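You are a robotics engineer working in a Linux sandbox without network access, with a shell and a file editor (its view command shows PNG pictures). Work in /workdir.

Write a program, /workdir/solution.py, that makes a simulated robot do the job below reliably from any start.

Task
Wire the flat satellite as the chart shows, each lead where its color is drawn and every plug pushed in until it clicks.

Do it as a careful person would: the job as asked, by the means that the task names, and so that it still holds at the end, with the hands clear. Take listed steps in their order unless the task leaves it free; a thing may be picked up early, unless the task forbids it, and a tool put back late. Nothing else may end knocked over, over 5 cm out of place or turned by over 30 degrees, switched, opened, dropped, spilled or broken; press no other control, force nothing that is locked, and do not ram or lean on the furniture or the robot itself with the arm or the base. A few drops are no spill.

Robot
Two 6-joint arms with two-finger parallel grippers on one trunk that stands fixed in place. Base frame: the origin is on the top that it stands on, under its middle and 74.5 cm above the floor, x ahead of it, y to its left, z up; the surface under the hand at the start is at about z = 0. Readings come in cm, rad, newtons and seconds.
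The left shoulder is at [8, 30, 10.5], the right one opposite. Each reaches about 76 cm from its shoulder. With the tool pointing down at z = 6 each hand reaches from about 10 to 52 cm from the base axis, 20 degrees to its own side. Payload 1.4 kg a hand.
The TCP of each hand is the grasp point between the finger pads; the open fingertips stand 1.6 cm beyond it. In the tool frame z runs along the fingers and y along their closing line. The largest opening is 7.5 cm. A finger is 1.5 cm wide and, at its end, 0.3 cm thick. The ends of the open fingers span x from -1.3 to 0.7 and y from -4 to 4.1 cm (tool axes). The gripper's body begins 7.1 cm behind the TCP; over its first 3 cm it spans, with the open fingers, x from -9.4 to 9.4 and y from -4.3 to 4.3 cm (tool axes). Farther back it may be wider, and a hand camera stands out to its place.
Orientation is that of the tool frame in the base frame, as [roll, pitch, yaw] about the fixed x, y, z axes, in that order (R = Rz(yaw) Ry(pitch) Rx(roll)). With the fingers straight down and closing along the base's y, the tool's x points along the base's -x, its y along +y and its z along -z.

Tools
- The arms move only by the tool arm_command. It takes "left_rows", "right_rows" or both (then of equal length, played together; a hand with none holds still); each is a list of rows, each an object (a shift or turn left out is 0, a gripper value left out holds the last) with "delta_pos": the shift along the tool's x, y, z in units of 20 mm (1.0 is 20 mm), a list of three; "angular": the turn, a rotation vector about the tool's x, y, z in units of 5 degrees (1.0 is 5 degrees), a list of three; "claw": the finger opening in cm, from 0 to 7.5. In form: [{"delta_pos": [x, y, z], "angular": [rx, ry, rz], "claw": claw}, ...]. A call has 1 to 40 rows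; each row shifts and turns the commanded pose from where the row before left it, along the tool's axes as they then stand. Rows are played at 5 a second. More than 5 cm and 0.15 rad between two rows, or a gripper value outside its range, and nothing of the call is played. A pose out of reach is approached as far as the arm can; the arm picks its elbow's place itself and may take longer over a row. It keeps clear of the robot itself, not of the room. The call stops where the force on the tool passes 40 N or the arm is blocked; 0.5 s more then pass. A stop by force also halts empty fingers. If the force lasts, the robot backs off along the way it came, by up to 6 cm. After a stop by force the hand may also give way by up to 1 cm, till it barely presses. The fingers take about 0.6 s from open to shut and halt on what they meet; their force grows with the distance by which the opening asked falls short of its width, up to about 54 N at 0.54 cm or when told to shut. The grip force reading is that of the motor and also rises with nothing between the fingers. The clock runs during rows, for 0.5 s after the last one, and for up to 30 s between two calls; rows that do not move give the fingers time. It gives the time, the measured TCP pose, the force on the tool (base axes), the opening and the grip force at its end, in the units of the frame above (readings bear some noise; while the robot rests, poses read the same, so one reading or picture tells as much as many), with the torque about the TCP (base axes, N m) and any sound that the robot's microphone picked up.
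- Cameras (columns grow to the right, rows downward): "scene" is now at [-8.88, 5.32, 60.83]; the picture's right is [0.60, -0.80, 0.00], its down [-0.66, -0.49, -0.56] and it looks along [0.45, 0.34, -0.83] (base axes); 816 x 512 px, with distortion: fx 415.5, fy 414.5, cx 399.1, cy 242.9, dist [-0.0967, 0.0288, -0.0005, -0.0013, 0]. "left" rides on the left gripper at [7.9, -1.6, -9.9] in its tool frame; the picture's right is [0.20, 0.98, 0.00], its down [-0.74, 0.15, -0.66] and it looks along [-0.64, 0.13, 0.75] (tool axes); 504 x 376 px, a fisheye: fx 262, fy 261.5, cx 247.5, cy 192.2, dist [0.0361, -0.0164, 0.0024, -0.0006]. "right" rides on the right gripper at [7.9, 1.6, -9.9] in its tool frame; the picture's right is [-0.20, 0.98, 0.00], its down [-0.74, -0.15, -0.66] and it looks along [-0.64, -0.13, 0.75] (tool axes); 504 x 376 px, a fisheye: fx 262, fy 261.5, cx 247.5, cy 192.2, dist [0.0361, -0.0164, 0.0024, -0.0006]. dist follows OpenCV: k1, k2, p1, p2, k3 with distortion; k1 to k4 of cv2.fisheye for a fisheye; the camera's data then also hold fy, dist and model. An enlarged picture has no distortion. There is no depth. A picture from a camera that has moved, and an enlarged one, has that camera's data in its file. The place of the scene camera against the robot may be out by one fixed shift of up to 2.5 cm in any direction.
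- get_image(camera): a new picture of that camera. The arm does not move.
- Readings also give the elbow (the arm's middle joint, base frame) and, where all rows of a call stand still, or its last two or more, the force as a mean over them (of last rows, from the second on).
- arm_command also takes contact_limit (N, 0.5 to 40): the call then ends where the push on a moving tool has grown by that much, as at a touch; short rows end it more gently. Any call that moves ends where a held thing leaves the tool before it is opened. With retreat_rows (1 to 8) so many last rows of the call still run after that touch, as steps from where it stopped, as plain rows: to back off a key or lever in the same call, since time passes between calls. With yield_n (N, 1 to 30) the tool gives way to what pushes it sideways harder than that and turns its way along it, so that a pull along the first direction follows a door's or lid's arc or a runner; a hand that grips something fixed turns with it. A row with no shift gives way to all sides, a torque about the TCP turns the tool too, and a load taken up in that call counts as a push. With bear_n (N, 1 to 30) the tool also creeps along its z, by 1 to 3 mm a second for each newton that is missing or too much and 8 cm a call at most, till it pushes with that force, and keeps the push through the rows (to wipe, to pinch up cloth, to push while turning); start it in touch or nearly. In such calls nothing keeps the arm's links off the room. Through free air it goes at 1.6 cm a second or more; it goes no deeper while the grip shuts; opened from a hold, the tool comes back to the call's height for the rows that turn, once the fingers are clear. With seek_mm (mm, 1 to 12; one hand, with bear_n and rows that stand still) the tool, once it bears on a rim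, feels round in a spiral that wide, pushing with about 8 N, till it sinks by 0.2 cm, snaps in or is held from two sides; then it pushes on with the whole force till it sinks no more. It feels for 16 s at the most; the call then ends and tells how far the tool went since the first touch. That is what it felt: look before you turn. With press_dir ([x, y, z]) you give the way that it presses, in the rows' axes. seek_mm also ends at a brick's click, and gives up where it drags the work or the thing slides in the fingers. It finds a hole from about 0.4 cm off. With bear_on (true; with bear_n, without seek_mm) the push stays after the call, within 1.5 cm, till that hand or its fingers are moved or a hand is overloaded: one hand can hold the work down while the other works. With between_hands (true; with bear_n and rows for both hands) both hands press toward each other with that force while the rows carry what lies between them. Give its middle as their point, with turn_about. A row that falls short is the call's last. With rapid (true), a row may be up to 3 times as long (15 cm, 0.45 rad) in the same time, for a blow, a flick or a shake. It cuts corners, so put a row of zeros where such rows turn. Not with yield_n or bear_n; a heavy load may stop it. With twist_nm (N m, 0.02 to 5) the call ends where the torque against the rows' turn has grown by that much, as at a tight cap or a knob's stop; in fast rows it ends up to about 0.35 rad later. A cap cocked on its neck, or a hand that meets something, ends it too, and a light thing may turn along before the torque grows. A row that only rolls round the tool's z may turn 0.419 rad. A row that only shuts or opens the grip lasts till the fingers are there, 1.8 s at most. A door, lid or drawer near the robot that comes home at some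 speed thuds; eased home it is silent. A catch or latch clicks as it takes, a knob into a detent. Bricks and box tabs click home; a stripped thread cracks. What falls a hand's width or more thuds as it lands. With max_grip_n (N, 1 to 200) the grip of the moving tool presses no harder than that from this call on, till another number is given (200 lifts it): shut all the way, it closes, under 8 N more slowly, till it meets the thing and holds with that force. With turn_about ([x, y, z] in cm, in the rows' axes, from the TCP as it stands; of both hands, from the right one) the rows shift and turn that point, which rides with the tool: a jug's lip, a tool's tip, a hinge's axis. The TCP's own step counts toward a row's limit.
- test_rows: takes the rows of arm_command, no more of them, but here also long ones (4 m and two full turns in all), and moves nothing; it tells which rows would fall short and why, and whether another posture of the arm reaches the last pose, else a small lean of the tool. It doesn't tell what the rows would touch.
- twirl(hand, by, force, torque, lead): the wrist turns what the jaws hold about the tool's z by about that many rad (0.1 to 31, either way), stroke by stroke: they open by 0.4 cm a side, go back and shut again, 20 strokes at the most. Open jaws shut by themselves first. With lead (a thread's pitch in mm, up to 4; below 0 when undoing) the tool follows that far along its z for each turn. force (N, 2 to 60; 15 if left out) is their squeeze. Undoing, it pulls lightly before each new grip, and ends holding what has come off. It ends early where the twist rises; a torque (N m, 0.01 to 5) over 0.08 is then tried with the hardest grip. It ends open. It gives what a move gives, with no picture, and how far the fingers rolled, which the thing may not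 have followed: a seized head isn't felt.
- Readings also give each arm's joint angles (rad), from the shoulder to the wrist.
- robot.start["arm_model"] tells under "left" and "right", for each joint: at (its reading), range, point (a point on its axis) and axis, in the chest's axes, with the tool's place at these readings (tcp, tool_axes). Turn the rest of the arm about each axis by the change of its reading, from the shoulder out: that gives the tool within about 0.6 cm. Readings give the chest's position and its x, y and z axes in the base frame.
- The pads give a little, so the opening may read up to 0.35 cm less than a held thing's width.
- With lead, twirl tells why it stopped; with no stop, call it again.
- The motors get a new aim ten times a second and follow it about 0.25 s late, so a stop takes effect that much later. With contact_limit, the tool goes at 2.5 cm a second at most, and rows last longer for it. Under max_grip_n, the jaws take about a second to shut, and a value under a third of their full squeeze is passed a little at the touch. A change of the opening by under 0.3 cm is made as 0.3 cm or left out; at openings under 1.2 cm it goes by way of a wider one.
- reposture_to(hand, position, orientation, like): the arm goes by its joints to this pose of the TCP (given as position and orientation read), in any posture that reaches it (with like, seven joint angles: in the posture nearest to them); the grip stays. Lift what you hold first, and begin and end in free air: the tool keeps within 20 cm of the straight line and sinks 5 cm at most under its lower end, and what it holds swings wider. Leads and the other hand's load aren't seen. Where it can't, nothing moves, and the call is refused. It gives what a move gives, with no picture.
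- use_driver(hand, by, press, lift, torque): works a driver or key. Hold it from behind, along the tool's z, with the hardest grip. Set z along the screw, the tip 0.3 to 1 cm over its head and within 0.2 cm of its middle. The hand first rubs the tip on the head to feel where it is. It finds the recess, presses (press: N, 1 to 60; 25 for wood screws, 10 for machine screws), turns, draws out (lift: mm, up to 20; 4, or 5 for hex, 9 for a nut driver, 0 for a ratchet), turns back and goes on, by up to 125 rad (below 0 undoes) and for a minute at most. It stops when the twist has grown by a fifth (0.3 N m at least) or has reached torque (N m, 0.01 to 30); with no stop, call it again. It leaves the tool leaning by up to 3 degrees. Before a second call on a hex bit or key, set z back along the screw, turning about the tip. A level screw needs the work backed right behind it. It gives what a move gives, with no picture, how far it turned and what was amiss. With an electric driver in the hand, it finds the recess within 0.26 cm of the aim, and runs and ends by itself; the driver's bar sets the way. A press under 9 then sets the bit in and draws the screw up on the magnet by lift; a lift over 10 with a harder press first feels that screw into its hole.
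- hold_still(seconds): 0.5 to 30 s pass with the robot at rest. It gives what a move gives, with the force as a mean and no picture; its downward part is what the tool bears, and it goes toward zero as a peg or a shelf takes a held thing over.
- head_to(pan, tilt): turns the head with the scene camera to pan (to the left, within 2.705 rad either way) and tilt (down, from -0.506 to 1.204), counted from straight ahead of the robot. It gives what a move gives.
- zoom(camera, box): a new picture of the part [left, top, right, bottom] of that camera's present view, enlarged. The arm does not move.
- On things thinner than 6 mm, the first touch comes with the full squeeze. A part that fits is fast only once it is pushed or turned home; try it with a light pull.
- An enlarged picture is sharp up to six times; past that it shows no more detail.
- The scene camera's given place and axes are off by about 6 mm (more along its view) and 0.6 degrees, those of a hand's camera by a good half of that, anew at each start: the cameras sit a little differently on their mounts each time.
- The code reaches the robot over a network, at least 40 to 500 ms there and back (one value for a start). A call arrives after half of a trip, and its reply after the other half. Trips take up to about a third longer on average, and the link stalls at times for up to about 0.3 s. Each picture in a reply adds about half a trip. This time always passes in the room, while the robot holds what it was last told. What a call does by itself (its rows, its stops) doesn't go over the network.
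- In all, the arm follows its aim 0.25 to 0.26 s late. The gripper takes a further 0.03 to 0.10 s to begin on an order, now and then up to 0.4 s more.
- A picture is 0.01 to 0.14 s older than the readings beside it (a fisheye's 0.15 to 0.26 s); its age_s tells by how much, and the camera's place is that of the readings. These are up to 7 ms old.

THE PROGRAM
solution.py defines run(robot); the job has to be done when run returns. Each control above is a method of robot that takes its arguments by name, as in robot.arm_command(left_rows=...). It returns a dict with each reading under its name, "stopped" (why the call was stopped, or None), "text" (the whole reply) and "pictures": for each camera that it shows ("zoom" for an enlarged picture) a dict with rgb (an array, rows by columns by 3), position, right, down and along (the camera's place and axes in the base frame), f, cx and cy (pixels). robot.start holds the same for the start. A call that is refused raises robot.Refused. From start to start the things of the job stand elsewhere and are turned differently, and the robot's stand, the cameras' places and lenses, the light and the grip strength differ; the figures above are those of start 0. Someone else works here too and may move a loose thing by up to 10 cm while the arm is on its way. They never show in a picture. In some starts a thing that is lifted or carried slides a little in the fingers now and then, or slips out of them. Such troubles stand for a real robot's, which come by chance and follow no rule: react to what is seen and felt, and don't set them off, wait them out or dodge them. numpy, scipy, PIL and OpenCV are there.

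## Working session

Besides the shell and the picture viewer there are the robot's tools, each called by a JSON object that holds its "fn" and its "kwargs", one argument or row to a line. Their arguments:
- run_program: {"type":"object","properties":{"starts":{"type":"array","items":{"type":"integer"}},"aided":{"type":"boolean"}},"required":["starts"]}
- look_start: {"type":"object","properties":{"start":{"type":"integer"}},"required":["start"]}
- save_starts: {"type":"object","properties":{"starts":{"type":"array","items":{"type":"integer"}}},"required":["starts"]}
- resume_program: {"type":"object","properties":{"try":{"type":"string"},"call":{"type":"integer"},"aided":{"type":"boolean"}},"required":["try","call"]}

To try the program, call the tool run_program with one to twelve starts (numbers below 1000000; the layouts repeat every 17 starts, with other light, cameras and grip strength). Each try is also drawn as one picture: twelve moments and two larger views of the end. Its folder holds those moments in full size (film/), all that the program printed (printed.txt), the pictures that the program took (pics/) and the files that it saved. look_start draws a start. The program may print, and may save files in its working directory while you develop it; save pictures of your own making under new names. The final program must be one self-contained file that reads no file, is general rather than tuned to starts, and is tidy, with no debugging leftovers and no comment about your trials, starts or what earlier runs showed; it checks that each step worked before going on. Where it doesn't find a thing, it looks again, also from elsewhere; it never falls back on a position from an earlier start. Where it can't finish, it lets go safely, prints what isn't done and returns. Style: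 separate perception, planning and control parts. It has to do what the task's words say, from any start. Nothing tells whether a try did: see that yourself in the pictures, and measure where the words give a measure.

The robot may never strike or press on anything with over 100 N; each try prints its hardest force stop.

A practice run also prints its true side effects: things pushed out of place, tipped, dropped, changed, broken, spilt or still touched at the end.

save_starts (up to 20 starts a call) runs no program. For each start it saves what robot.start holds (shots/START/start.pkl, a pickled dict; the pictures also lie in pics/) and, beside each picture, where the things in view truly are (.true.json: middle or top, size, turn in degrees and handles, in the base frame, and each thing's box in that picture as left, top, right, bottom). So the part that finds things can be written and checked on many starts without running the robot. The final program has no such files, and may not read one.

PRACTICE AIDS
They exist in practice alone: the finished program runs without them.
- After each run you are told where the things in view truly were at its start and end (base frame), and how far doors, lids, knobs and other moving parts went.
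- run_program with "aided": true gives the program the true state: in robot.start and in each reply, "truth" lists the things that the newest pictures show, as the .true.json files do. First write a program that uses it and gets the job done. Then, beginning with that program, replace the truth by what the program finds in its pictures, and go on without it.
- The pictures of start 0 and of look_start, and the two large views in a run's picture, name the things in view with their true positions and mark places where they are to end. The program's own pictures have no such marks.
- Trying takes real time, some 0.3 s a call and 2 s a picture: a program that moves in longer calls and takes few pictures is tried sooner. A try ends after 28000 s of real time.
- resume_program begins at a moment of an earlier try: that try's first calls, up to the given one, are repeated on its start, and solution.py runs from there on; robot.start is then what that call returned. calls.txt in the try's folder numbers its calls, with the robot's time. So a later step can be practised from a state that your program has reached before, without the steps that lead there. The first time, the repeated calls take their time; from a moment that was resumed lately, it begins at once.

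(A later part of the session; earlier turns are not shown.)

```bash
cd /workdir && cat src/c_planning.py
```

```text
# ======================================================================================================
# Planning
# ======================================================================================================

OPEN, PICK_OPENING, PLUG_OPENING = 7.5, 2.7, 1.4
PIVOT = np.array([0.0, 0.0, -1.0])  # the point that a lightly held plug turns about, in the plug frame
PINCH = np.array([-0.15, 0.0, 0.8])  # where that point is to lie between the pads, in the tool frame
WORK_LEAN, MOST_LEAN = 0.31, 0.76  # how far the hand should lean, and may lean, when the plug in it is upright
RIGHT_WALL = -37.0
LEAD_REACH = 25.0  # how far one plug of a lead may be taken from the other
# Places on the sides of the boxes, in the board frame, each with the way that the side faces.
TIPPING_WALLS = [(-3.0, 18.2, np.pi / 2), (8.4, 18.2, np.pi / 2), (-3.0, -17.0, -np.pi / 2), (8.4, -13.0, -np.pi / 2),
                 (-5.0, 12.0, np.pi), (-5.0, -12.0, np.pi), (2.4, -15.3, 0.0)]


def box_distance(points, low, high):
    beyond = np.maximum(np.subtract(low, points), np.subtract(points, high))
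    return np.linalg.norm(np.maximum(beyond, 0), axis=-1) + np.minimum(beyond.max(-1), 0)


def rod_distance(points, a, b):
    along = np.subtract(b, a)
    share = np.clip((points - a) @ along / (along @ along), 0, 1)
    return np.linalg.norm(points - a - np.multiply.outer(share, along), axis=-1)


class Room:
    """What stands on the table: the board, the chart and the plugs already in."""

    def __init__(self, board):
        self.board, self.chart_aside, self.seated = board, 0.0, {}

    def chart_distance(self, points):
        local = chart_pose(self.board, self.chart_aside).inv() @ points
        return box_distance(local, [0, -CHART_HALF_WIDTH, -20], [CHART_HEIGHT / np.cos(CHART_LEAN), CHART_HALF_WIDTH, 0.5])

    def box_distance(self, points):
        local = self.board.inv() @ points
        return np.min([box_distance(local, [x0, y0, -LID_Z], [x1, y1, 0]) for x0, x1, y0, y1 in BOXES.values()], axis=0)

    def stalks(self, height):
        """Foot and top of each seated plug with the first piece of its cable."""
        return [self.board @ [socket_point(name), socket_point(name, height)] for name in self.seated]

    def distance(self, points):
        """From these points to the nearest hard thing."""
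        return min(self.chart_distance(points).min(), self.box_distance(points).min(), points[..., 1].min() - RIGHT_WALL,
                   *(rod_distance(points, foot, top).min() - BODY_R for foot, top in self.stalks(3.0)))

    def crowding(self, points):
        """How much these points get among the cables that rise from the seated plugs."""
        return sum(max(0.0, 1 - rod_distance(points, foot, top).min() / 4.0) for foot, top in self.stalks(9.0))

    def resting_point(self, eye, ray):
        """Where on this line of sight the middle of a lying plug would be; None if no plug can lie there."""
        if ray[2] > -0.2:
            return None
        high, low = (eye + ray * (z + BODY_R - eye[2]) / ray[2] for z in (LID_Z, 0))
        if self.box_distance(high) < BODY_R + 0.01:
            return high
        in_range = -8 < low[0] < 62 and -36 < low[1] < 78
        return low if in_range and self.chart_distance(np.linspace(eye, low, 40)).min() > -1 else None

    def anchor(self, color):
        """Top of this lead's plug that is already in, if one is."""
        return next((self.board @ socket_point(name, 3.6) for name, seated in self.seated.items() if seated == color), None)


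def hand_points(kin, opening):
    """Points all over the fingers, the body, the wrist and the camera of a hand, in the tool frame."""
    fingers = [(x, side * (opening / 2 + out), z)
               for z, back, thick in ((1.6, -0.5, 0.3), (0.3, -1.6, 0.55), (-1, -2.7, 0.8), (-2.5, -5, 1.2), (-4, -7.5, 1.6), (-5.3, -9.7, 2))
               for x in np.linspace(back, 0.6, 2 + int(-back / 1.3)) for side in (-1, 1) for out in (0, thick)]
    body = itertools.product(np.linspace(-9.4, 0.6, 6), np.linspace(-4.3, 4.3, 5), (-7.1, -10.1))
    wrist = itertools.product((-7.9, -0.9), (-3, 3), (-13, -16, -19, -22, -25))
    camera = itertools.product((6.8, 8.7, 10.4), 1.6 * kin.sign + np.array([-1.9, 0, 1.9]), (-9.4, -11, -12.8))
    return np.array([*fingers, *body, *wrist, *camera])


def body_gap(kin, joints):
    """Room between the hand and the robot itself, beyond the berth that the robot keeps."""
    joints = joints - kin.offsets
    balls = np.array([(8.5, 1.8 * kin.sign, -11.8, 3.7), (-0.9, 0, -0.2, 4.4), (-1.6, 0, -6.9, 6.7), (-6.1, 0, -7.3, 6.6),
                      (-4.4, 0, -12, 5.5), (-4.4, 0, -17, 5.0), (-4.7, 0, -23.5, 7.5)])
    middles, (x, y) = kin.pose(joints) @ balls[:, :3], kin.base
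    rods = ((*kin.upper_arm(joints), 2.2), ([x, y, 0], [x, y, 11.5], 3.5), ([x + 2, -y, 0], [x - 1, -y, 37], 5.5), ([3, 0, 0], [-23, 0, 60], 1.0))
    blocks = (([x - 1.7, y - 8.5, -5], [x + 1.7, y + 8.5, 4.6]), ([-6.5, -2.7, -5], [1.4, 2.7, 5]))
    distances = [rod_distance(middles, a, b) - radius for a, b, radius in rods] + [box_distance(middles, *block) for block in blocks]
    return np.min(distances - balls[:, 3])


def hand_gap(kin, room, joints, points):
    """Room around these points of the hand, with the arm at these joints."""
    return min(room.distance(kin.pose(joints) @ points), 2 * body_gap(kin, joints) - 1.4)


def clearance(kin, room, joints, points):
    """The same, but negative where the joints are near their limits."""
    return hand_gap(kin, room, joints, points) if kin.margin(joints) > 0.05 else -1.0


def leaning(yaw, lean, side=0.0):
    """Tool axes for fingers that point down and, by the lean, along the yaw; the camera is on the other side."""
    return Rz(yaw) @ Ry(-lean) @ Rx(side) @ DOWN


def near_joints(kin, pose):
    """Joints that put the tool at this place, leaning outward as little as the arm needs; None if none do."""
    across = np.cross(unit([*(pose.p[:2] - kin.base), 0]), UP)
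    for lean in np.arange(0, 1.0, 0.04):
        joints = kin.joints(Pose(pose.p, rotv(lean * across) @ pose.R))
        joints[5] = np.clip(joints[5], *(kin.range[5] + kin.offsets[5] + [0.09, -0.09]))
        if kin.margin(joints) > 0.08:
            return joints
    return None


def plan_route(kin, room, start, goal, opening, anchor=None):
    """Joints to pass through from the start to the goal: up, across and down, with as much room as needed."""
    points, best = hand_points(kin, opening), (-np.inf, None)
    ends = [hand_gap(kin, room, joints, points) for joints in (start, goal)]

    def rise(joints, height):
        pose = kin.pose(joints)
        steps = [near_joints(kin, pose.moved(lift * UP)) for lift in np.linspace(0, height - pose.p[2], 4)[1:] if lift > 0.2]
        return [joints] + [step for step in steps if step is not None and body_gap(kin, step) > min(0.7, body_gap(kin, joints) - 0.1)]

    def routes():
        heights = (13.0, 16.0, 20.0) if opening == PLUG_OPENING else (15.0, 19.0, 23.0)
        columns = [(rise(start, height), rise(goal, height)[::-1]) for height in heights]
        for up, down in columns:
            for via in ([], [np.r_[up[-1][0], down[0][1:]]], [np.r_[down[0][0], up[-1][1:]]]):
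                yield up, via, down
        chance = np.random.default_rng(0)
        for up, down in columns * 25:
            via = (up[-1] + down[0]) / 2 + chance.normal(0, [0.25, 0.2, 0.2, 0.25, 0.1, 0.4])
            if kin.margin(via) > 0.05 and kin.pose(via).p[2] > 10:
                yield up, [via], down

    for up, via, down in routes():
        legs = [up[-1], *via, down[0]]
        samples = np.concatenate([np.linspace(a, b, 4 + int(8 * np.abs(a - b).max())) for a, b in zip(legs, legs[1:])])
        gap = min(hand_gap(kin, room, joints, points) for joints in samples)
        if anchor is not None:
            spans = [np.linalg.norm(kin.pose(joints).p - anchor) for joints in samples]
            gap = min(gap, max(LEAD_REACH + 6, spans[0] + 2.1, spans[-1] + 2.1) - max(spans))
        if gap > best[0] + 0.2:
            best = (gap, up[1:] + via + down)
        if gap > min(2.0, min(ends) + 1.0):
            break
    return best[1] if best[0] > min(0.1, *ends) - 0.4 else None


def plan_lookout(kin, room, point, height=17.0, back=11.0, turn=0.0):
    """Joints from which the hand camera sees this point; None if there are none."""
    azimuth, out = heading(point[:2] - kin.base), np.linalg.norm(point[:2] - kin.base)
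    for radius in sorted(np.arange(15.0, 52.0), key=lambda radius: abs(radius - out + back))[:14]:
        place = np.r_[kin.base + radius * np.array([np.cos(azimuth), np.sin(azimuth)]), height]
        joints = near_joints(kin, Pose(place, leaning(azimuth + turn, 0.1)))
        if joints is not None and clearance(kin, room, joints, hand_points(kin, OPEN)) > 2.5:
            return joints
    return None


class Grasp:
    """A way to take a lying plug. It is `direct` if the plug can then be tipped upright and plugged in."""

    def __init__(self, plug, forward, lean=0.0, turn=0.0, side=0.0, aside=0.0):
        self.plug, self.style, self.direct = plug, (forward, lean, turn, side, aside), forward and lean < 0.2
        self.cost = 10 * (not self.direct) + 3 * abs(lean + 0.2 * forward) + 4 * abs(turn) + 5 * abs(side) + 1.5 * abs(aside)

    def tool(self):
        forward, lean, turn, side, aside = self.style
        R = leaning(heading(self.plug.R[:, 2]) + np.pi * forward + turn, lean, side)
        pose = Pose(self.plug @ (PIVOT * forward) - R @ (PINCH + [0, aside, 0]), R)
        lowest = min((pose @ finger_corners(PLUG_OPENING, k))[:, 2].min() for k in (-1, 1))
        return pose.moved(max(0.0, underside(self.plug) - lowest) * UP)

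    def hover(self, kin):
        """Joints from which the hand camera has a close look at the plug."""
        return near_joints(kin, self.tool() @ Pose([0, 0, -4.5]))

    def fits(self, kin, room, least):
        """Whether the hand has at least this much room for it."""
        points, joints = hand_points(kin, PICK_OPENING), kin.joints(self.tool())
        if kin.margin(joints) < 0.07 + 0.1 * least or hand_gap(kin, room, joints, points) < least:
            return False
        hover = self.hover(kin)
        return hover is not None and clearance(kin, room, hover, points) > least


def plan_grasp(kin, room, plug, failed=()):
    """The best way for this arm to take the plug, unlike those that failed on it; None if there is none."""
    styles = itertools.product((True, False), (-0.6, -0.5, -0.35, -0.2, -0.1, 0, 0.15, 0.3, 0.45, 0.6), (0, -0.17, 0.17, -0.33, 0.33),
                               (0, -0.18, 0.18, -0.35, 0.35), (0, -0.55, 0.55))
    failed = [grasp.tool() for grasp in failed if np.linalg.norm(grasp.plug.p - plug.p) < 2.0]
    for grasp in sorted((Grasp(plug, *style) for style in styles), key=lambda grasp: grasp.cost):
        if grasp.fits(kin, room, 0.15) and all(grasp.tool().apart(pose)[1] > 0.25 for pose in failed):
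            return grasp
    return None


def plan_laying(kin, worker, room, held, start, others, anchor):
    """Tool pose in which this arm lays its plug down where the working arm can take it directly; None if there is none.
    `held` is the plug's pose in the tool frame, `start` its pose where it lay, `others` are points on the other leads."""
    choices = []
    for x, y in itertools.product(np.arange(-17, 20, 3.0), np.arange(-34, 40, 3.0)):
        spot = room.board @ [x, y, BODY_R - LID_Z]
        if room.distance(spot[None]) > 5.5 and (anchor is None or np.linalg.norm(spot - anchor) < LEAD_REACH - 2):
            inward = worker.base - spot[:2]
            cost = (np.linalg.norm(spot - start.p) / 10 + abs(np.linalg.norm(inward) - 28) / 8
                    - 0.6 * np.linalg.norm(others - spot, axis=1).min(initial=5))
            choices += [(cost + 0.6 * abs(wrap(yaw - heading(start.R[:, 2]))) + 1.2 * abs(wrap(yaw - heading(inward))), tuple(spot), yaw)
                        for yaw in np.arange(0, 2 * np.pi, 0.3)]
    axis = held.R[:, 2]
    forward, points = axis[0] > 0, hand_points(kin, PICK_OPENING)
    level = np.arctan2(-axis[2], axis[0]) if forward else np.arctan2(axis[2], -axis[0])
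    for _, spot, yaw in sorted(choices):
        taking = worker.joints(Grasp(plug_pose(spot, yaw), True).tool())
        if abs(taking[5]) > 1.5 or clearance(worker, room, taking, hand_points(worker, PICK_OPENING)) < 2.0:
            continue
        for tilt in (0, 0.2, -0.2, 0.4, -0.4, 0.8, 1.2):
            R = leaning(yaw + np.pi * forward, np.clip(level + tilt, -0.6, 0.6))
            pose = Pose(spot - R @ held.p, R)
            pose = pose.moved((0.2 - min((pose @ points)[:, 2].min(), underside(pose @ held))) * UP)
            if clearance(kin, room, kin.joints(pose), points) > 1.0 and near_joints(kin, pose.moved(4 * UP)) is not None:
                return pose
    return None


def plug_angle(held):
    """Angle from the fingers to the held plug's pin, toward the camera's side."""
    return np.arctan2(held.R[0, 2], held.R[2, 2])


def grip_depth(held):
    """How far the rear of the held plug's body lies between the fingers."""
    rear = held @ [0, 0, -BODY_END + 0.2]
    return min(FINGER[0, 2] - rear[2], FINGER[0, 0] - rear[0])


class Tipping:
    """The plug, held lightly, turns about the grip while its pin rests against the side of a box and the hand arcs over it."""
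    LENGTH, DEPTH = 3.15, 1.25  # from the grip to the tip, and from the lid down to the tip

    def __init__(self, board, wall, held):
        self.wall, self.angle = board @ Pose([*wall[:2], 0], Rz(wall[2])), plug_angle(held)
        self.pinch = held @ [0, 0, PIN_END - self.LENGTH]
        self.first_lean = np.clip(self.angle - 1.0, WORK_LEAN, 0.62)

    def tool(self, share, gap=0.0):
        """Tool pose when this share of the turn is made, at a gap from the wall."""
        slant = (self.angle - self.first_lean) * (1 - share)
        out = max(self.LENGTH * np.sin(slant) + PIN_R * np.cos(slant), (self.LENGTH - 1) * np.sin(slant) + BODY_R * np.cos(slant))
        up = self.LENGTH * np.cos(slant) - self.DEPTH - PIN_R * np.sin(slant)
        R = self.wall.R @ leaning(0, self.first_lean + (WORK_LEAN - self.first_lean) * share)
        return Pose(self.wall @ [out + gap, 0, up] - R @ self.pinch, R)


def plan_tipping(kin, room, held, near, anchor, failed=()):
    """The wall at which the held plug is best tipped upright, if possible not one that failed; None if there is none."""
    points, choices = hand_points(kin, PLUG_OPENING), []
    for number, wall in enumerate(TIPPING_WALLS):
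        tipping = Tipping(room.board, wall, held)
        poses = [tipping.tool(0, 1.0).moved(3 * UP), tipping.tool(0, 1.0), tipping.tool(1)]
        if (min(clearance(kin, room, kin.joints(pose), points) for pose in poses) > -0.2
                and (anchor is None or np.linalg.norm(poses[0].p - anchor) < LEAD_REACH + 3)):
            crowding = sum(room.crowding(pose @ points) for pose in poses[1:])
            choices.append((np.linalg.norm(poses[0].p - near) / 15 + 2 * crowding + failed.count(wall), number))
    return TIPPING_WALLS[min(choices)[1]] if choices else None


def over_socket(board, socket, held, yaw, height):
    """Tool pose that holds the plug upright, its tip at this height over the socket."""
    return board @ Pose(socket_point(socket, height + PIN_END), leaning(yaw, 0)) @ held.inv()


def plan_insertions(kin, room, held, socket):
    """The yaws against the board at which the held plug can be put into the socket, best first."""
    points, choices = hand_points(kin, PICK_OPENING), []
    sight = np.linspace([7.9, 1.6 * kin.sign, -9.9], [0, 0, 3], 10)
    for yaw in np.arange(-np.pi, np.pi, np.pi / 36):
        poses = [over_socket(room.board, socket, held, yaw, height) for height in (2.0, -1.0)]
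        joints = [kin.joints(pose) for pose in poses]
        if min(kin.margin(q) for q in joints) > 0.1 and min(clearance(kin, room, q, points) for q in joints) > 0.3:
            pushing = joints[1] + kin.lead_for(joints[1], held.p, -24 * UP)
            cramped = max(0.0, 0.05 - kin.margin(pushing)) / 0.02 + 2 * max(0.0, 1.2 - body_gap(kin, pushing))
            crowding = 2 * room.crowding(poses[0] @ sight) + room.crowding(poses[1] @ points)
            choices.append((cramped + crowding + 0.5 * joints[1][5] ** 2 + 0.3 * yaw ** 2, yaw))
    return [yaw for _, yaw in sorted(choices)]
```

```bash
cd /workdir && cat src/d_control.py src/z_debug.py build.py ed.py
```

```text
# ======================================================================================================
# Control
# ======================================================================================================

FULL_GRIP, LIGHT_GRIP = 200, 4


class Setback(Exception):
    """A step did not work."""


class Link:
    """The robot with its latest readings."""

    def __init__(self, robot):
        self.robot, self.readings = robot, dict(robot.start)

    def call(self, control, **arguments):
        try:
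            reply = getattr(self.robot, control)(**arguments)
        except self.robot.Refused as refusal:
            raise Setback(f'{control} was refused: {refusal}') from None
        self.readings.update(reply)
        return reply

    def picture(self, camera):
        return View(self.call('get_image', camera=camera)['pictures'][camera])

    def zoom(self, camera, view, point, half_height):
        """Enlarged picture round a point, for a camera that stands as in the view."""
        half = half_height * view.size / view.size[1]
        middle = np.clip(view.project(point), half, view.size - half)
        box = [int(round(edge)) for edge in (*(middle - half), *(middle + half))]
        return View(self.call('zoom', camera=camera, box=box)['pictures']['zoom'])


class Head:
    """The scene camera."""

    def __init__(self, link):
        self.link, self.shift = link, np.zeros(3)

    def true(self, view):
        return view.at(view.pose.moved(self.shift))

    def look_at(self, point):
        sight = point - np.array([-8.0, 3.0, 60.0])
        tilt = np.arctan2(-sight[2], np.linalg.norm(sight[:2]))
        self.link.call('head_to', pan=float(heading(sight)), tilt=float(min(tilt, 1.2)))
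        return self.true(self.link.picture('scene'))

    def zoom(self, view, point, half_height):
        return self.true(self.link.zoom('scene', view, point, half_height))


class Arm:
    """One arm with its hand and camera. Poses and joints are the true ones, as far as they are known."""
    CREEP = np.array([0.02, 0.012, 0.02, 0.02, 0.03, 0.035])  # more than each joint's play from friction

    def __init__(self, link, side):
        self.link, self.side = link, side
        self.kin = Kinematics(link.readings['arm_model'][side], np.array(link.readings['chest position']))
        self.aim = self.kin.joints(self.read_pose())
        self.camera = View(link.readings['pictures'][side]).within(self.read_pose())
        self.mount, self.sights, self.heard = np.zeros(3), [], ''

    def reading(self, name):
        return self.link.readings[f'{self.side}_{name}']

    def read_pose(self):
        return Pose(self.reading('position'), Rotation.from_euler('xyz', self.reading('orientation')).as_matrix())

    def joints(self):
        joints = self.kin.joints(self.read_pose())
        return np.where(np.isnan(joints), np.array(self.reading('joint angles'))[Kinematics.JOINTS], joints) + self.kin.offsets

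    def tool(self):
        return self.kin.pose(self.joints())

    def lag(self):
        """How far the command leads the joints."""
        return self.aim + self.kin.offsets - self.joints()

    def holds_plug(self):
        return 1.1 < self.reading('width') < 1.65

    def in_tool(self, view):
        return view.within(self.read_pose() @ Pose(self.mount))

    def picture(self):
        """A picture from the hand, in the tool frame."""
        return self.in_tool(self.link.picture(self.side))

    def close_up(self, point=(0, 0, 2.0)):
        """An enlarged picture round a point near the fingertips, in the tool frame."""
        return self.in_tool(self.link.zoom(self.side, self.camera, point, 70))

    def command(self, rows, **options):
        """Plays the rows; gives the number of the row that fell short, if one did."""
        reply = self.link.call('arm_command', **{f'{self.side}_rows': rows}, **options)
        self.heard += reply.get('heard') or ''
        if reply['stopped']:
            self.aim = self.joints() - self.kin.offsets
            raise Setback(f"the {self.side} arm {reply['stopped']}")
        short = re.search(r'out of reach.*?row (\d+)', reply['text'])
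        return short and int(short[1])

    def play(self, stops, opening):
        """Commands the joints through these stops, one row each."""
        poses = [self.kin.pose(joints) for joints in stops]
        changes = [a.inv() @ b for a, b in zip(poses, poses[1:])]
        rows = [{'delta_pos': (change.p / 2).tolist(), 'angular': (np.degrees(rvec(change.R)) / 5).tolist()} for change in changes]
        if opening is not None:
            rows[0]['claw'] = opening
        short = self.command(rows)
        self.aim = stops[-1]
        if short:
            self.aim = np.clip(self.joints() - self.kin.offsets, *np.sort(stops[short - 1:short + 1], axis=0))
            if self.kin.pose(self.aim).apart(poses[-1])[0] > 1.2:
                raise Setback(f'the {self.side} arm fell short')

    def move(self, path, step=3.5, opening=None):
        """Commands the joints through the path, easing in and out, by about `step` cm a row."""
        if any(joints is None or np.isnan(joints).any() for joints in path):
            raise Setback('a pose is out of reach')
        low, high = self.kin.range.T
        corners = [self.aim, *(np.clip(joints - self.kin.offsets, low + 0.025, high - 0.025) for joints in path)]
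        fine = np.concatenate([np.linspace(a, b, 6, endpoint=False) for a, b in zip(corners, corners[1:])] + [corners[-1:]])
        poses = [self.kin.pose(joints) for joints in fine]
        way = np.cumsum([0] + [max(np.divide(a.apart(b), (step, min(0.06 * step, 0.125)))) + 1e-9 for a, b in zip(poses, poses[1:])])
        count = int(np.ceil(way[-1] + 1.0))
        strides = np.minimum(1, 0.5 * np.minimum(np.arange(count) + 1, count - np.arange(count)))
        marks = np.r_[0, np.cumsum(strides) * way[-1] / strides.sum(), way[-1]]
        stops = np.array([np.interp(marks, way, angles) for angles in fine.T]).T
        for first in range(0, len(stops) - 1, 40):
            self.play(stops[first:first + 41], opening)
        note('move', self)

    def settle(self):
        """In free air, where the joints are close to their command: puts right what is believed of that."""
        if np.abs(self.lag()).max() > 0.045:
            note('resync', np.degrees(self.lag()))
            self.aim = self.joints() - self.kin.offsets

    def follow(self, poses, step):
        """Takes the tool through the poses, leading the joints by as much as they trail now."""
        lead = np.clip(self.lag(), -0.12, 0.12)
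        self.move([self.kin.joints(pose) + lead for pose in poses], step)

    def steer(self, pose, tolerance, tries=3, step=1.5):
        """Brings the tool to the pose by its readings."""
        for _ in range(tries):
            self.follow([pose], step)
            if self.tool().apart(pose)[0] < tolerance:
                break

    def creep(self, pose, lead):
        """Comes down on the pose with every joint moving one way, so that friction holds each back by the same
        amount each time; `lead` makes up for that."""
        joints = self.kin.joints(pose)
        above = self.kin.joints(pose.moved(0.8 * UP)) - joints
        ways = np.where([0, 1, 1, 1, 0, 0], np.sign(above), -1)
        self.move([joints + lead + above + ways * self.CREEP, joints + lead], step=0.5)
        return joints - self.joints()

    def press(self, pose, point, lead, force):
        """Commands the pose with the joints leading so that this point of the tool bears straight down with that force."""
        joints = self.kin.joints(pose)
        self.move([joints + lead + self.kin.lead_for(joints, point, -force * UP)], step=0.25 if force < 3 else 0.6)

    def grip(self, force):
        self.command([{'claw': 0.0}] * 5, max_grip_n=force)

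    def open(self, opening):
        self.command([{'claw': opening}] * 3, max_grip_n=FULL_GRIP)


# ---------------------------------------------------------------- development logging
import pickle, time, traceback, os
np.set_printoptions(precision=2, suppress=True, linewidth=250)
DBG = {'calls': 0, 'link': None, 'truth': [], 'moves': [], 'job': None, 't0': time.time()}
RESUME = None
STOP_AFTER = None
MAX_REAL = None
MAX_BEGINS = None
class Done(Exception): pass
import builtins
def print(*a, **k):
    with open('log.txt', 'a') as f: builtins.print(*a, file=f)
    if str(a[0]).lstrip().startswith(('With ', 'While', 'Not done', 'All leads', 'END', 'Traceback')): builtins.print(str(a[0]).strip()[:110], *a[1:])
def _pack(o):
    if isinstance(o, Link): return ('@link',)
    if type(o).__name__ in globals() and isinstance(globals()[type(o).__name__], type) and hasattr(o, '__dict__'): return ('@obj', type(o).__name__, _pack(o.__dict__))
    if isinstance(o, dict): return {k: _pack(v) for k, v in o.items()}
    if isinstance(o, (list, tuple)): return type(o)(_pack(v) for v in o)
    return o
def _unpack(o, link):
    if isinstance(o, tuple) and o and isinstance(o[0], str) and o[0] == '@link': return link
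    if isinstance(o, tuple) and o and isinstance(o[0], str) and o[0] == '@obj':
        x = object.__new__(globals()[o[1]]); x.__dict__.update(_unpack(o[2], link)); return x
    if isinstance(o, dict): return {k: _unpack(v, link) for k, v in o.items()}
    if isinstance(o, (list, tuple)): return type(o)(_unpack(v, link) for v in o)
    return o
def _true(color, near):
    ts = [t for t in DBG['truth'] if t['name'] == color + ' plug']
    return min(ts, key=lambda t: np.linalg.norm(np.array(t['centre']) - near)) if ts else None
def _ts(color, near):
    t = _true(color, near)
    return f" TRUE {t['centre']} yaw {t['yaw']-90:.0f} tilt {t['tilt']}" if t else ''
def note(kind, *a):
    t = f"{DBG['link'].readings['time_s']:.0f}s #{DBG['calls']}"
    if kind == 'move':
        arm = a[0]; DBG['moves'].append((arm.side, arm.aim.copy(), arm.joints() - arm.kin.offsets)); return
    if kind == 'begin':
        pickle.dump((_pack(a[2]), DBG['calls'], {k: v for k, v in DBG['link'].readings.items() if k != 'pictures'}), open(f"ck{DBG['calls']}.pkl", 'wb')); pickle.dump(DBG['moves'], open('moves.pkl', 'wb'))
        print(t, '=========', a[0], a[1], 'real %.0f' % (time.time() - DBG['t0']), flush=True)
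        DBG['begins'] = DBG.get('begins', 0) + 1
        if MAX_REAL and time.time() - DBG['t0'] > MAX_REAL or MAX_BEGINS and DBG['begins'] > MAX_BEGINS + len(a[2].room.seated): raise Done
        if STOP_AFTER is not None and len(a[2].room.seated) >= STOP_AFTER: raise Done
    elif kind == 'sight':
        arm, board, spots = a; B = board and arm.tool() @ board; G = DBG['job'].room.board
        print(t, 'sight', spots, *((B @ (G.inv() @ arm.tool().p) - arm.tool().p, np.degrees(rvec(B.R @ G.R.T))) if B else ()))
    elif kind in ('hand sees', 'head sees'):
        print(t, kind, a[0], *[f"{p.p} yaw {np.degrees(heading(p.R[:, 2])):.0f} s{s:.2f}" + _ts(a[0], p.p) + ';' for p, s in a[1]], '' if a[1] else [x['centre'] for x in DBG['truth'] if x['name'] == a[0] + ' plug'])
    elif kind == 'down': print(t, 'down err', a[0].tool().p - a[1].p, 'held', a[2].p, 'th %.0f' % np.degrees(plug_angle(a[2])), 'F', a[0].reading('force'))
    elif kind == 'refine': print(t, 'refine', a[1].p, 'd', a[1].p - a[2].p, 'yaw %.0f rise %.0f' % (np.degrees(heading(a[1].R[:, 2])), np.degrees(np.arcsin(a[1].R[2, 2]))), a[3], _ts(a[0], a[1].p))
    elif kind == 'held':
        W = a[3].tool() @ a[1]
        print(t, 'held', a[1].p, 'th %.1f' % np.degrees(plug_angle(a[1])), a[2], 'w', a[3].reading('width'), 'at', W.p, 'tilt %.0f' % np.degrees(np.arccos(-W.R[2, 2])) + _ts(a[0], W.p))
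    elif kind == 'tip': print(t, ' tip err', a[0].tool().p - a[1].p, 'lag', np.degrees(a[0].lag()).round(1), 'w', a[0].reading('width'))
    elif kind == 'push': print(t, ' push', a[0], 'F', *a[1:])
    elif kind in ('before push', 'missed'):
        print(t, kind, _ts(a[0], a[2].tool().p))
    else: print(t, kind, *a)
_call = Link.call
def _logged(self, control, **arguments):
    DBG['calls'] += 1; DBG['link'] = self
    reply = _call(self, control, **arguments)
    if reply.get('truth'): DBG['truth'] = reply['truth']
    if reply.get('heard') and 'snap' not in reply['heard']: print('   heard', reply['heard'])
    extra = [l for l in reply['text'].split('\n') if control == 'arm_command' and not l.startswith(('left_', 'right_', 'chest', 'head', 'time_s', 'heard')) and 'joints allow' not in l and 'stops so far' not in l]
    if extra: print('   #%d' % DBG['calls'], extra)
    return reply
Link.call = _logged
_init = Job.__init__
def _job(self, robot):
    _init(self, robot); DBG['job'] = self; DBG['link'] = self.link
Job.__init__ = _job
_run = run
def run(robot):
    try:
        if RESUME:
            link = Link(robot); state, DBG['calls'], old = pickle.load(open(RESUME, 'rb')); link.readings = {**old, **link.readings}
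            job = DBG['job'] = _unpack(state, link); DBG['link'] = link; job.wire_all()
        else: _run(robot)
    except Done: pass
    except Exception: traceback.print_exc(); print(traceback.format_exc())
    print('\n' * 3 + 'END seated', len(DBG['job'].room.seated), 'real %.0f' % (time.time() - DBG['t0']))
import glob,sys,re
src=''.join(open(f).read() for f in sorted(glob.glob('/workdir/src/[a-y]_*.py')))
if sys.argv[1:]==['final']:
    src=''.join(l for l in src.splitlines(True) if not l.lstrip().startswith('note('))
else:
    dbg=open('/workdir/src/z_debug.py').read()
    for a in sys.argv[1:]:
        k,v=a.split('=',1)
        if k=='RESUME':
            r,c=v.split(':'); v=repr(glob.glob(f'/workdir/runs/{r}*')[0]+f'/ck{c}.pkl')
        dbg=dbg.replace(f'{k} = None',f'{k} = {v}',1)
    src+=dbg
compile(src,'solution.py','exec'); open('/workdir/solution.py','w').write(src)
A='/workdir/src/a_geometry.py'; B='/workdir/src/b_perception.py'; C='/workdir/src/c_planning.py'; D='/workdir/src/d_control.py'; E='/workdir/src/e_job.py'; Z='/workdir/src/z_debug.py'
def sub(f, old, new, count=1):
    s=open(f).read(); assert old in s, (f, old); open(f,'w').write(s.replace(old,new,count))
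def block(f, start, end, new):
    s=open(f).read(); i=s.index(start); j=s.index(end,i+len(start)) if end else len(s); open(f,'w').write(s[:i]+new+s[j:])
```

```bash
cd /workdir && cat src/e_job.py
```

```text
# ======================================================================================================
# The job
# ======================================================================================================

PARKED = {'left': np.array([-1.5, -0.1, 1.5, 1.35, 1.57, 0.0]), 'right': np.array([0.0, -0.1, 1.4, 1.35, 1.57, 0.0])}


class Job:
    """The left arm does the wiring; the right one only hands over leads that lie beyond its reach."""

    def __init__(self, robot):
        self.link = Link(robot)
        self.head, self.left, self.right = Head(self.link), Arm(self.link, 'left'), Arm(self.link, 'right')
        self.room = self.map = self.wiring = self.first_view = None
        self.loose = {color: [] for color in HUES}
        self.taken = self.held = None  # the plug in the hand: its pose where it lay, and in the tool frame
        self.failed_grasps, self.failed_walls = [], []

    # -------------------------------------------------------------------------------------- getting ready

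    def prepare(self):
        for arm in (self.left, self.right):
            self.find_mount(arm, arm.camera)
        for arm in (self.right, self.left):
            arm.move([arm.joints() - [0, 0.2, 0, 0, 0, 0], PARKED[arm.side]], opening=OPEN)
        self.survey_board()
        self.survey_chart()
        seen = self.room.board.p
        self.calibrate(self.left, [(4, 12), (2, 0), (3, -10)])
        self.head.shift += self.room.board.p - seen
        self.first_view = self.head.true(self.first_view)
        for color in HUES:
            self.remember(color, find_loose_plugs(self.first_view, color, self.room))

    def find_mount(self, arm, view):
        """Finds the fingers in the hand camera's picture, and so how the camera sits."""
        shift, found = find_fingers(view, arm.reading('width'))
        note('mount', arm.side, shift, found)
        if found > 0.5:
            arm.mount = arm.mount + shift
        return found > 0.5

    def survey_board(self):
        for point in ([33, 19, 0], [25, 25, 0], [35, 0, 0], [35, 40, 0]):
            view = self.head.look_at(np.array(point))
            rough, match = find_board(view)
            if match > 0.55:
                close = self.head.zoom(view, rough @ [4, 0, 0], 85)
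                board, rings = fit_rings(close, rough)
                note('board', match, rings, board and board.p)
                if rings >= 8:
                    self.map = BoardMap(close, board)
                    self.head.shift[2] = LID_Z - board.p[2]
                    self.room = Room(Pose([*board.p[:2], LID_Z], Rz(heading(board.R[:, 0]))))
                    self.first_view = view
                    return
        raise Setback('the boxes were not found')

    def survey_chart(self):
        for aside, half in ((0, 130), (-10, 170), (10, 170), (0, 250)):
            middle = chart_pose(self.room.board, aside) @ [14, 0, 0]
            chart = read_chart(self.head.zoom(self.head.look_at(middle), middle, half), self.room.board)
            note('chart', chart)
            if chart:
                self.wiring, self.room.chart_aside = chart
                return
        raise Setback('the chart could not be read')

    def calibrate(self, arm, spots):
        """Looks at the board from above these spots on it, to learn the arm's joint offsets."""
        for (x, y), turn in zip(spots * 2, (-0.6, 0.0, 0.6, 0.0, 0.4, -0.3)):
            joints = plan_lookout(arm.kin, self.room, self.room.board @ [x, y, 0], height=13.0, back=1.0, turn=turn)
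            if joints is not None and len(arm.sights) < 3:
                self.travel(arm, joints, OPEN)
                self.sight_board(arm, arm.picture(), reach=4.5)
        if len(arm.sights) < 2:
            raise Setback(f'the {arm.side} hand could not make out the board')

    def sight_board(self, arm, view, reach):
        """The board's pose in the tool frame as the hand sees it now, or None; each sight refines the arm's offsets."""
        board, spots = self.map.locate(view, arm.tool().inv() @ self.room.board, reach)
        note('sight', arm, board, spots)
        if spots < 10:
            return None
        joints = arm.joints() - arm.kin.offsets
        if spots >= 20 and all(np.abs(joints - other).max() > 0.08 for other, _ in arm.sights):
            arm.sights.append((joints, board.inv()))
            arm.kin.offsets, self.room.board = fit_arm(arm.kin, arm.sights, self.room.board, 1.5 if arm is self.left else 0.01)
            note('offsets', np.degrees(arm.kin.offsets), self.room.board.p)
        return board

    # --------------------------------------------------------------------------------------- getting about

    def travel(self, arm, goal, opening, anchor=None):
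        """Takes the hand to these joints, over and round what stands on the table."""
        if goal is None:
            raise Setback('a pose is out of reach')
        carrying = opening == PLUG_OPENING
        if not carrying and arm.tool().p[2] > 4:
            arm.settle()
        route = plan_route(arm.kin, self.room, arm.joints(), goal, opening, anchor)
        if route is None:
            raise Setback('there is no free way')
        arm.move(route, step=2.6 if carrying else 3.8, opening=None if carrying else opening)
        if carrying and not arm.holds_plug():
            raise Setback('the plug slipped out of the fingers')

    def park(self, arm):
        if np.abs(arm.joints() - PARKED[arm.side]).max() > 0.15:
            self.travel(arm, PARKED[arm.side], OPEN)

    # ---------------------------------------------------------------------------------------- finding plugs

    def remember(self, color, found):
        if found:
            self.loose[color] = [plug for plug, score in found if score > 0.55 * found[0][1]][:2 if self.room.anchor(color) is None else 1]
        return found and self.loose[color]

    def plugs_from_hand(self, arm, color):
        view = arm.picture()
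        self.sight_board(arm, view, reach=2.5)
        tool = arm.tool()
        found = find_loose_plugs(view.at(tool @ view.pose), color, self.room, finger_test(view, arm.reading('width')))
        note('hand sees', color, found, arm)
        return found

    def expected_place(self, color):
        """Where a loose plug of this lead is likely to lie."""
        anchor, known = self.room.anchor(color), self.loose[color]
        place = known[0].p if known else self.room.board @ [-8, 28 * np.sign(SOCKETS[self.wiring[color][0]][1]), -3]
        if anchor is not None:
            place = anchor + (place - anchor) * min(1.0, 20 / np.linalg.norm(place - anchor))
        return np.r_[place[:2], BODY_R]

    def lookouts(self, color):
        """What is seen of this lead's loose plugs from one place after another, starting with the likeliest."""
        arm, place = self.left, self.expected_place(color)

        def from_hand(point):
            joints = plan_lookout(arm.kin, self.room, point)
            if joints is None:
                return []
            self.travel(arm, joints, OPEN)
            return self.plugs_from_hand(arm, color)

        def from_head(point, half):
            self.park(arm)
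            found = find_loose_plugs(self.head.zoom(self.head.look_at(point), point, half), color, self.room)
            note('head sees', color, found)
            return found

        if np.linalg.norm(place[:2] - arm.kin.base) < 48:
            yield from_hand(place)
        yield from_head(place, 110)
        for point in ([25, -8, 0], [30, 20, 0], [25, 50, 0]):
            yield from_head(np.array(point, float), 170)
        sweep = [np.r_[arm.kin.base + out * np.array([np.cos(azimuth), np.sin(azimuth)]), 0]
                 for out, azimuths in ((24, (1.2, 0.6, 0.0, -0.6, -1.2)), (46, (1.4, 0.85, -0.85, -1.4))) for azimuth in azimuths]
        for point in sorted(sweep, key=lambda point: np.linalg.norm(point - place)):
            yield from_hand(point)

    def choose_grasp(self, plugs):
        """The arm and the grasp for the handiest of these plugs; None if none can be taken."""
        for arm in (self.left, self.right):
            grasps = [grasp for grasp in (plan_grasp(arm.kin, self.room, plug, self.failed_grasps) for plug in plugs) if grasp]
            if grasps:
                return arm, min(grasps, key=lambda grasp: grasp.cost)
        return None

    def find(self, color):
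        for found in self.lookouts(color):
            choice = found and self.choose_grasp(self.remember(color, found))
            if choice:
                return choice
        self.failed_grasps.clear()
        raise Setback(f'no {color} plug was found where it can be taken')

    # ---------------------------------------------------------------------------------------------- picking

    def close_in(self, arm, grasp, color):
        """Hovers over the plug till the hand camera has it plainly in the place where it was expected."""
        for looks in range(5):
            self.travel_near(arm, grasp.hover(arm.kin))
            plugs = self.remember(color, self.plugs_from_hand(arm, color))
            if not plugs:
                break
            plug, before = min(plugs, key=lambda plug: np.linalg.norm(plug.p - grasp.plug.p)), grasp
            grasp = Grasp(plug, *before.style)
            if not grasp.fits(arm.kin, self.room, -0.3) or not (grasp.direct or looks):
                grasp = plan_grasp(arm.kin, self.room, plug, self.failed_grasps[:-1])
            if grasp is None:
                break
            distance, angle = grasp.tool().apart(before.tool())
            if distance < 1.8 and angle < 0.35:
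                return grasp
        raise Setback(f'the {color} plug is not where it was seen')

    def travel_near(self, arm, goal):
        distance, angle = arm.tool().apart(arm.kin.pose(goal))
        if distance < 4 and angle < 0.6:
            arm.move([goal], opening=OPEN)
        else:
            self.travel(arm, goal, OPEN)

    def pick(self, arm, grasp, color):
        """Takes the plug and lifts it."""
        arm.move([arm.kin.joints(grasp.tool() @ Pose([0, 0, -2.4]))], opening=PICK_OPENING)
        tool = arm.tool()
        view = arm.close_up(tool.inv() @ grasp.plug.p)
        plug, found = refine_plug(view.at(tool @ view.pose), color, grasp.plug, finger_test(view, arm.reading('width')))
        note('refine', color, plug, grasp.plug, found)
        if found[0] < 0.5:
            raise Setback(f'the {color} plug is not under the fingers')
        pose = Grasp(plug, *grasp.style).tool()
        arm.steer(pose @ Pose([0, 0, -1.5]), 0.25)
        arm.steer(pose.moved(-0.5 * UP), 0.9, tries=2, step=0.8)
        self.taken, self.held = plug, arm.tool().inv() @ plug
        note('down', arm, pose, self.held)
        if arm.tool().p[2] > pose.p[2] + 1.5:
            raise Setback('the fingers did not get down to the plug')
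        arm.grip(FULL_GRIP)
        if arm.holds_plug():
            arm.move([grasp.hover(arm.kin)], step=1.5)
        if not arm.holds_plug():
            raise Setback('the fingers missed the plug')

    def lay_down(self, arm, color):
        """Lays the held plug where the left arm can take it well."""
        held, anchor, view = self.held, self.room.anchor(color), arm.picture()
        others = [find_cable(view, other) for view in (self.first_view, view.at(arm.tool() @ view.pose))
                  for other in HUES if other != color and self.room.anchor(other) is None]
        pose = plan_laying(arm.kin, self.left.kin, self.room, held, self.taken, np.concatenate([np.empty((0, 3)), *others]), anchor)
        if pose is None:
            raise Setback('there is no place to lay the plug')
        note('lay', pose.p)
        above = near_joints(arm.kin, pose.moved(4 * UP))
        self.travel(arm, above, PLUG_OPENING, anchor)
        arm.steer(pose, 0.4, tries=2)
        arm.open(PICK_OPENING)
        arm.move([above])
        self.loose[color] = [pose @ held]

    # ------------------------------------------------------------------------------------------ plugging in

    def see_held(self, color, angles, least=0.45):
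        """Measures the held plug's pose in the tool frame; tells whether enough of its outline was found for that."""
        if not self.left.holds_plug():
            raise Setback('the plug slipped out of the fingers')
        held, found = find_held_plug(self.left.close_up(), color, self.left.reading('width'), angles)
        note('held', color, held, found, self.left)
        if found[0] > least:
            self.held = held
        return found[0] > least

    def tip_once(self, tipping, deeper):
        arm = self.left
        arm.move([arm.kin.joints(tipping.tool(0, 1.0).moved(2 * UP))])
        arm.steer(tipping.tool(0, 0.7), 0.35, tries=2)
        arm.grip(LIGHT_GRIP)
        for shares in ((0, 0.15, 0.3), (0.45, 0.6), (0.8, 1.0), (1.0,), (1.0,)):
            arm.follow([tipping.tool(share, -deeper) for share in shares], step=0.7)
            note('tip', arm, tipping.tool(shares[-1], -deeper))
            if (arm.tool().p - tipping.tool(1, -deeper).p) @ tipping.wall.R[:, 0] < 0.15 and shares[-1] == 1:
                break
        arm.grip(FULL_GRIP)
        arm.move([arm.kin.joints(tipping.tool(1, 0.8)), near_joints(arm.kin, tipping.tool(1, 1.2).moved(3.5 * UP))], step=1.5)

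    def tip_upright(self, color, socket):
        """Turns the plug in the fingers till it points nearly as they do."""
        arm, anchor = self.left, self.room.anchor(color)
        wall = plan_tipping(arm.kin, self.room, self.held, arm.tool().p, anchor, self.failed_walls)
        if wall is None:
            raise Setback('no box is free to tip the plug against')
        note('wall', wall)
        self.failed_walls.append(wall)
        self.travel(arm, near_joints(arm.kin, Tipping(self.room.board, wall, self.held).tool(0, 1.2).moved(3.5 * UP)), PLUG_OPENING, anchor)
        seen = self.see_held(color, (0.3, 2.1))
        for deeper in (0.1, 0.4, 0.7):
            if not seen or grip_depth(self.held) < (0.12 if deeper < 0.2 else 0.35):
                break
            tipping = Tipping(self.room.board, wall, self.held)
            self.tip_once(tipping, deeper)
            seen = self.see_held(color, (-0.5, tipping.angle + 0.3))
            if plug_angle(self.held) < WORK_LEAN + 0.25 and plan_insertions(arm.kin, self.room, self.held, socket):
                break
        if not seen:
            raise Setback('the plug is not plain to see in the fingers')
        if plug_angle(self.held) > MOST_LEAN:
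            raise Setback('the plug does not turn upright in this grip')
        self.failed_walls.pop()

    def sight_socket(self):
        """The board's pose as the arm has it here."""
        board = self.sight_board(self.left, self.left.picture(), reach=1.5)
        if board is None:
            raise Setback('the lids are not plain to see')
        return self.left.tool() @ board

    def check_held(self, color, least):
        return self.see_held(color, plug_angle(self.held) + np.array([-0.4, 0.6]), least)

    def feel_held(self, color):
        """Measures the held plug while its tip rests on a lid, which tells its distance better than the picture alone."""
        board = self.left.tool().inv() @ self.sight_socket()
        if self.check_held(color, 0.45):
            self.held = resting_on(board, self.held, self.left.camera.pose.p - self.left.mount)
            note('felt', self.held.p)

    def aim_at(self, pose, tip, lead):
        """Brings the tool to the pose with this point of it just in place, by the arm's readings; gives the lead that this took."""
        arm = self.left
        for gain in (1.0, 0.7, 0.6, 0.5, 0.5):
            lead = lead + gain * arm.creep(pose, lead)
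            miss = arm.tool() @ tip - pose @ tip
            note('aim', miss)
            if np.linalg.norm(miss[:2]) < 0.08 and abs(miss[2]) < 0.3:
                break
        return lead

    def push(self, pose, tip, lead):
        """Pushes the plug down from the pose in which its tip is level with the socket, the harder as long as it
        goes in; tells whether it clicked."""
        arm, depth = self.left, 0.1
        for force in (0, 2, 5, 8, 12, 16, 20, 24, 28, 32):
            arm.press(pose.moved(-depth * UP), tip, lead, force)
            miss = arm.tool() @ tip - pose @ tip
            depth = max(0.1, -miss[2])
            note('push', miss, arm.reading('force'), '%.1f' % force, arm.heard)
            if 'snap' in arm.heard or 'click' in arm.heard:
                return True
            if force >= 8 and depth < 0.28 + 0.012 * force or np.linalg.norm(miss[:2]) > 0.7:
                break
        arm.press(pose.moved(-min(depth, 0.4) * UP), tip, lead, 1.0)
        return False

    def insert(self, color, socket, rounds):
        """Aims and pushes, as long as the plug stays upright enough in the fingers; tells whether it clicked."""
        arm, anchor = self.left, self.room.anchor(color)
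        yaws = plan_insertions(arm.kin, self.room, self.held, socket)
        if not yaws:
            raise Setback(f'the hand cannot get at {socket}')
        yaw, lead = next((yaw for yaw in yaws if abs(yaw - yaws[0]) >= 0.3 * rounds), yaws[0]), np.zeros(6)
        note('yaw', socket, np.degrees(yaw).round())
        self.travel(arm, arm.kin.joints(over_socket(self.room.board, socket, self.held, yaw, 2.0)), PLUG_OPENING, anchor)
        board, arm.heard = self.sight_socket(), ''
        self.check_held(color, 0.8)
        for tries in range(4):
            if plug_angle(self.held) > MOST_LEAN:
                break
            lead = lead + arm.creep(over_socket(board, socket, self.held, yaw, 0.7), lead)
            board = self.sight_socket()
            if not tries:
                self.check_held(color, 0.8)
            pose, tip = over_socket(board, socket, self.held, yaw, 0.0), self.held @ [0, 0, PIN_END]
            lead = self.aim_at(pose.moved(0.35 * UP), tip, lead)
            note('before push', color, socket, arm)
            if self.push(pose, tip, lead):
                return True
            self.feel_held(color)
            note('missed', color, socket, arm)
            arm.move([arm.joints(), arm.kin.joints(pose.moved(1.8 * UP))], step=1.0)
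        return False

    def plug_in(self, color, socket):
        """Takes the held plug from lying to clicked home, and lets it go."""
        for rounds in range(3):
            if plug_angle(self.held) > WORK_LEAN + 0.25:
                self.tip_upright(color, socket)
            if self.insert(color, socket, rounds):
                self.room.seated[socket] = color
                print(f'The {color} plug clicked into {socket}.')
                return self.let_go()
        raise Setback(f'the {color} plug did not click into {socket}')

    def let_go(self):
        """Eases the push, opens the fingers and draws them off the cable."""
        arm = self.left
        arm.move([arm.joints()], step=1.0)
        arm.open(PICK_OPENING)
        pose = arm.tool()
        back, points = unit([*pose.R[:2, 0], 0]), hand_points(arm.kin, PICK_OPENING)
        for out in (1.0, 0.5, 0.0):
            path = [near_joints(arm.kin, pose.moved(out * far * back + up * UP)) for far, up in ((1, 2.5), (3, 6))]
            if all(joints is not None and hand_gap(arm.kin, self.room, joints, points) > 0.3 for joints in path):
                break
        arm.move([joints for joints in path if joints is not None], step=2.0)

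    # ------------------------------------------------------------------------------------------ the whole job

    def empty_sockets(self, color):
        return [socket for socket in self.wiring[color] if socket not in self.room.seated]

    def connect(self, color):
        """Finds a loose plug of this color and plugs it into the nearest of its sockets."""
        for _ in range(4):
            arm, grasp = self.find(color)
            note('grasp', arm.side, grasp.style, grasp.plug.p)
            if arm is self.right:
                self.park(self.left)
                if not arm.sights:
                    self.calibrate(arm, [(0, -14), (-3, -10), (6, -12)])
            self.failed_grasps.append(grasp)
            grasp = self.failed_grasps[-1] = self.close_in(arm, grasp, color)
            self.pick(arm, grasp, color)
            self.failed_grasps.clear()
            self.loose[color] = [plug for plug in self.loose[color] if plug is not grasp.plug] or self.loose[color]
            if arm is self.left and grasp.direct:
                sockets = self.empty_sockets(color)
                return self.plug_in(color, min(sockets, key=lambda name: np.linalg.norm(self.room.board @ socket_point(name) - grasp.plug.p)))
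            self.lay_down(arm, color)
            self.park(self.right)
        raise Setback(f'the {color} plug does not come to lie well')

    def recover(self, color):
        """Sets down what a hand holds, and lifts the hands."""
        for arm in (self.right, self.left):
            try:
                if arm.holds_plug():
                    arm.grip(FULL_GRIP)
                    self.lay_down(arm, color)
            except Setback as setback:
                print(f'While setting the plug down: {setback}.')
            try:
                if arm.reading('width') < PICK_OPENING - 0.3:
                    arm.open(PICK_OPENING)
                if arm.tool().p[2] < 10:
                    arm.move([near_joints(arm.kin, arm.tool().moved(4 * UP))])
                self.park(self.right)
            except Setback as setback:
                print(f'While lifting the hand: {setback}.')

    def inspect(self):
        """Takes the hands away and strikes off the plugs that are no longer in their sockets."""
        self.park(self.right)
        self.park(self.left)
        middle = self.room.board @ [5, 0, 0]
        view = self.head.zoom(self.head.look_at(middle), middle, 85)
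        board, spots = self.map.locate(view, self.room.board, 4.0)
        if spots < 10:
            raise Setback('the lids are not plain to see')
        for socket, color in list(self.room.seated.items()):
            ring, plug = look_into_socket(view.within(board), socket, color)
            note('inspect', socket, 'ring %.2f plug %.2f' % (ring, plug))
            if ring > 0.7 and plug < 0.1:
                print(f'The {color} plug has come out of {socket}.')
                del self.room.seated[socket]

    def wire(self, color):
        """Plugs in both ends of a lead, starting afresh after each setback."""
        setbacks = 0
        self.failed_walls.clear()
        while self.empty_sockets(color) and setbacks < 6:
            try:
                note('begin', color, self.empty_sockets(color), self)
                self.connect(color)
            except Setback as setback:
                print(f'With the {color} lead: {setback}.')
                setbacks += 1
                self.recover(color)

    def wire_all(self):
        """Wires the leads from the middle of the board outward, so that those already in are least in the way."""
        for _ in range(3):
            for color in sorted(self.wiring, key=lambda color: abs(sum(SOCKETS[name][1] for name in self.wiring[color]))):
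                self.wire(color)
            try:
                self.inspect()
            except Setback as setback:
                print(f'While checking the sockets: {setback}.')
                self.recover(color)
            else:
                if len(self.room.seated) == len(SOCKETS):
                    return print('All leads are plugged in.')
        left = [f'{socket} ({color})' for color in self.wiring for socket in self.empty_sockets(color)]
        raise Setback(f"still open: {', '.join(left)}" if left else 'the last check of the sockets')


def run(robot):
    job = Job(robot)
    try:
        job.prepare()
        job.wire_all()
    except Setback as setback:
        print(f'Not done: {setback}.')
```

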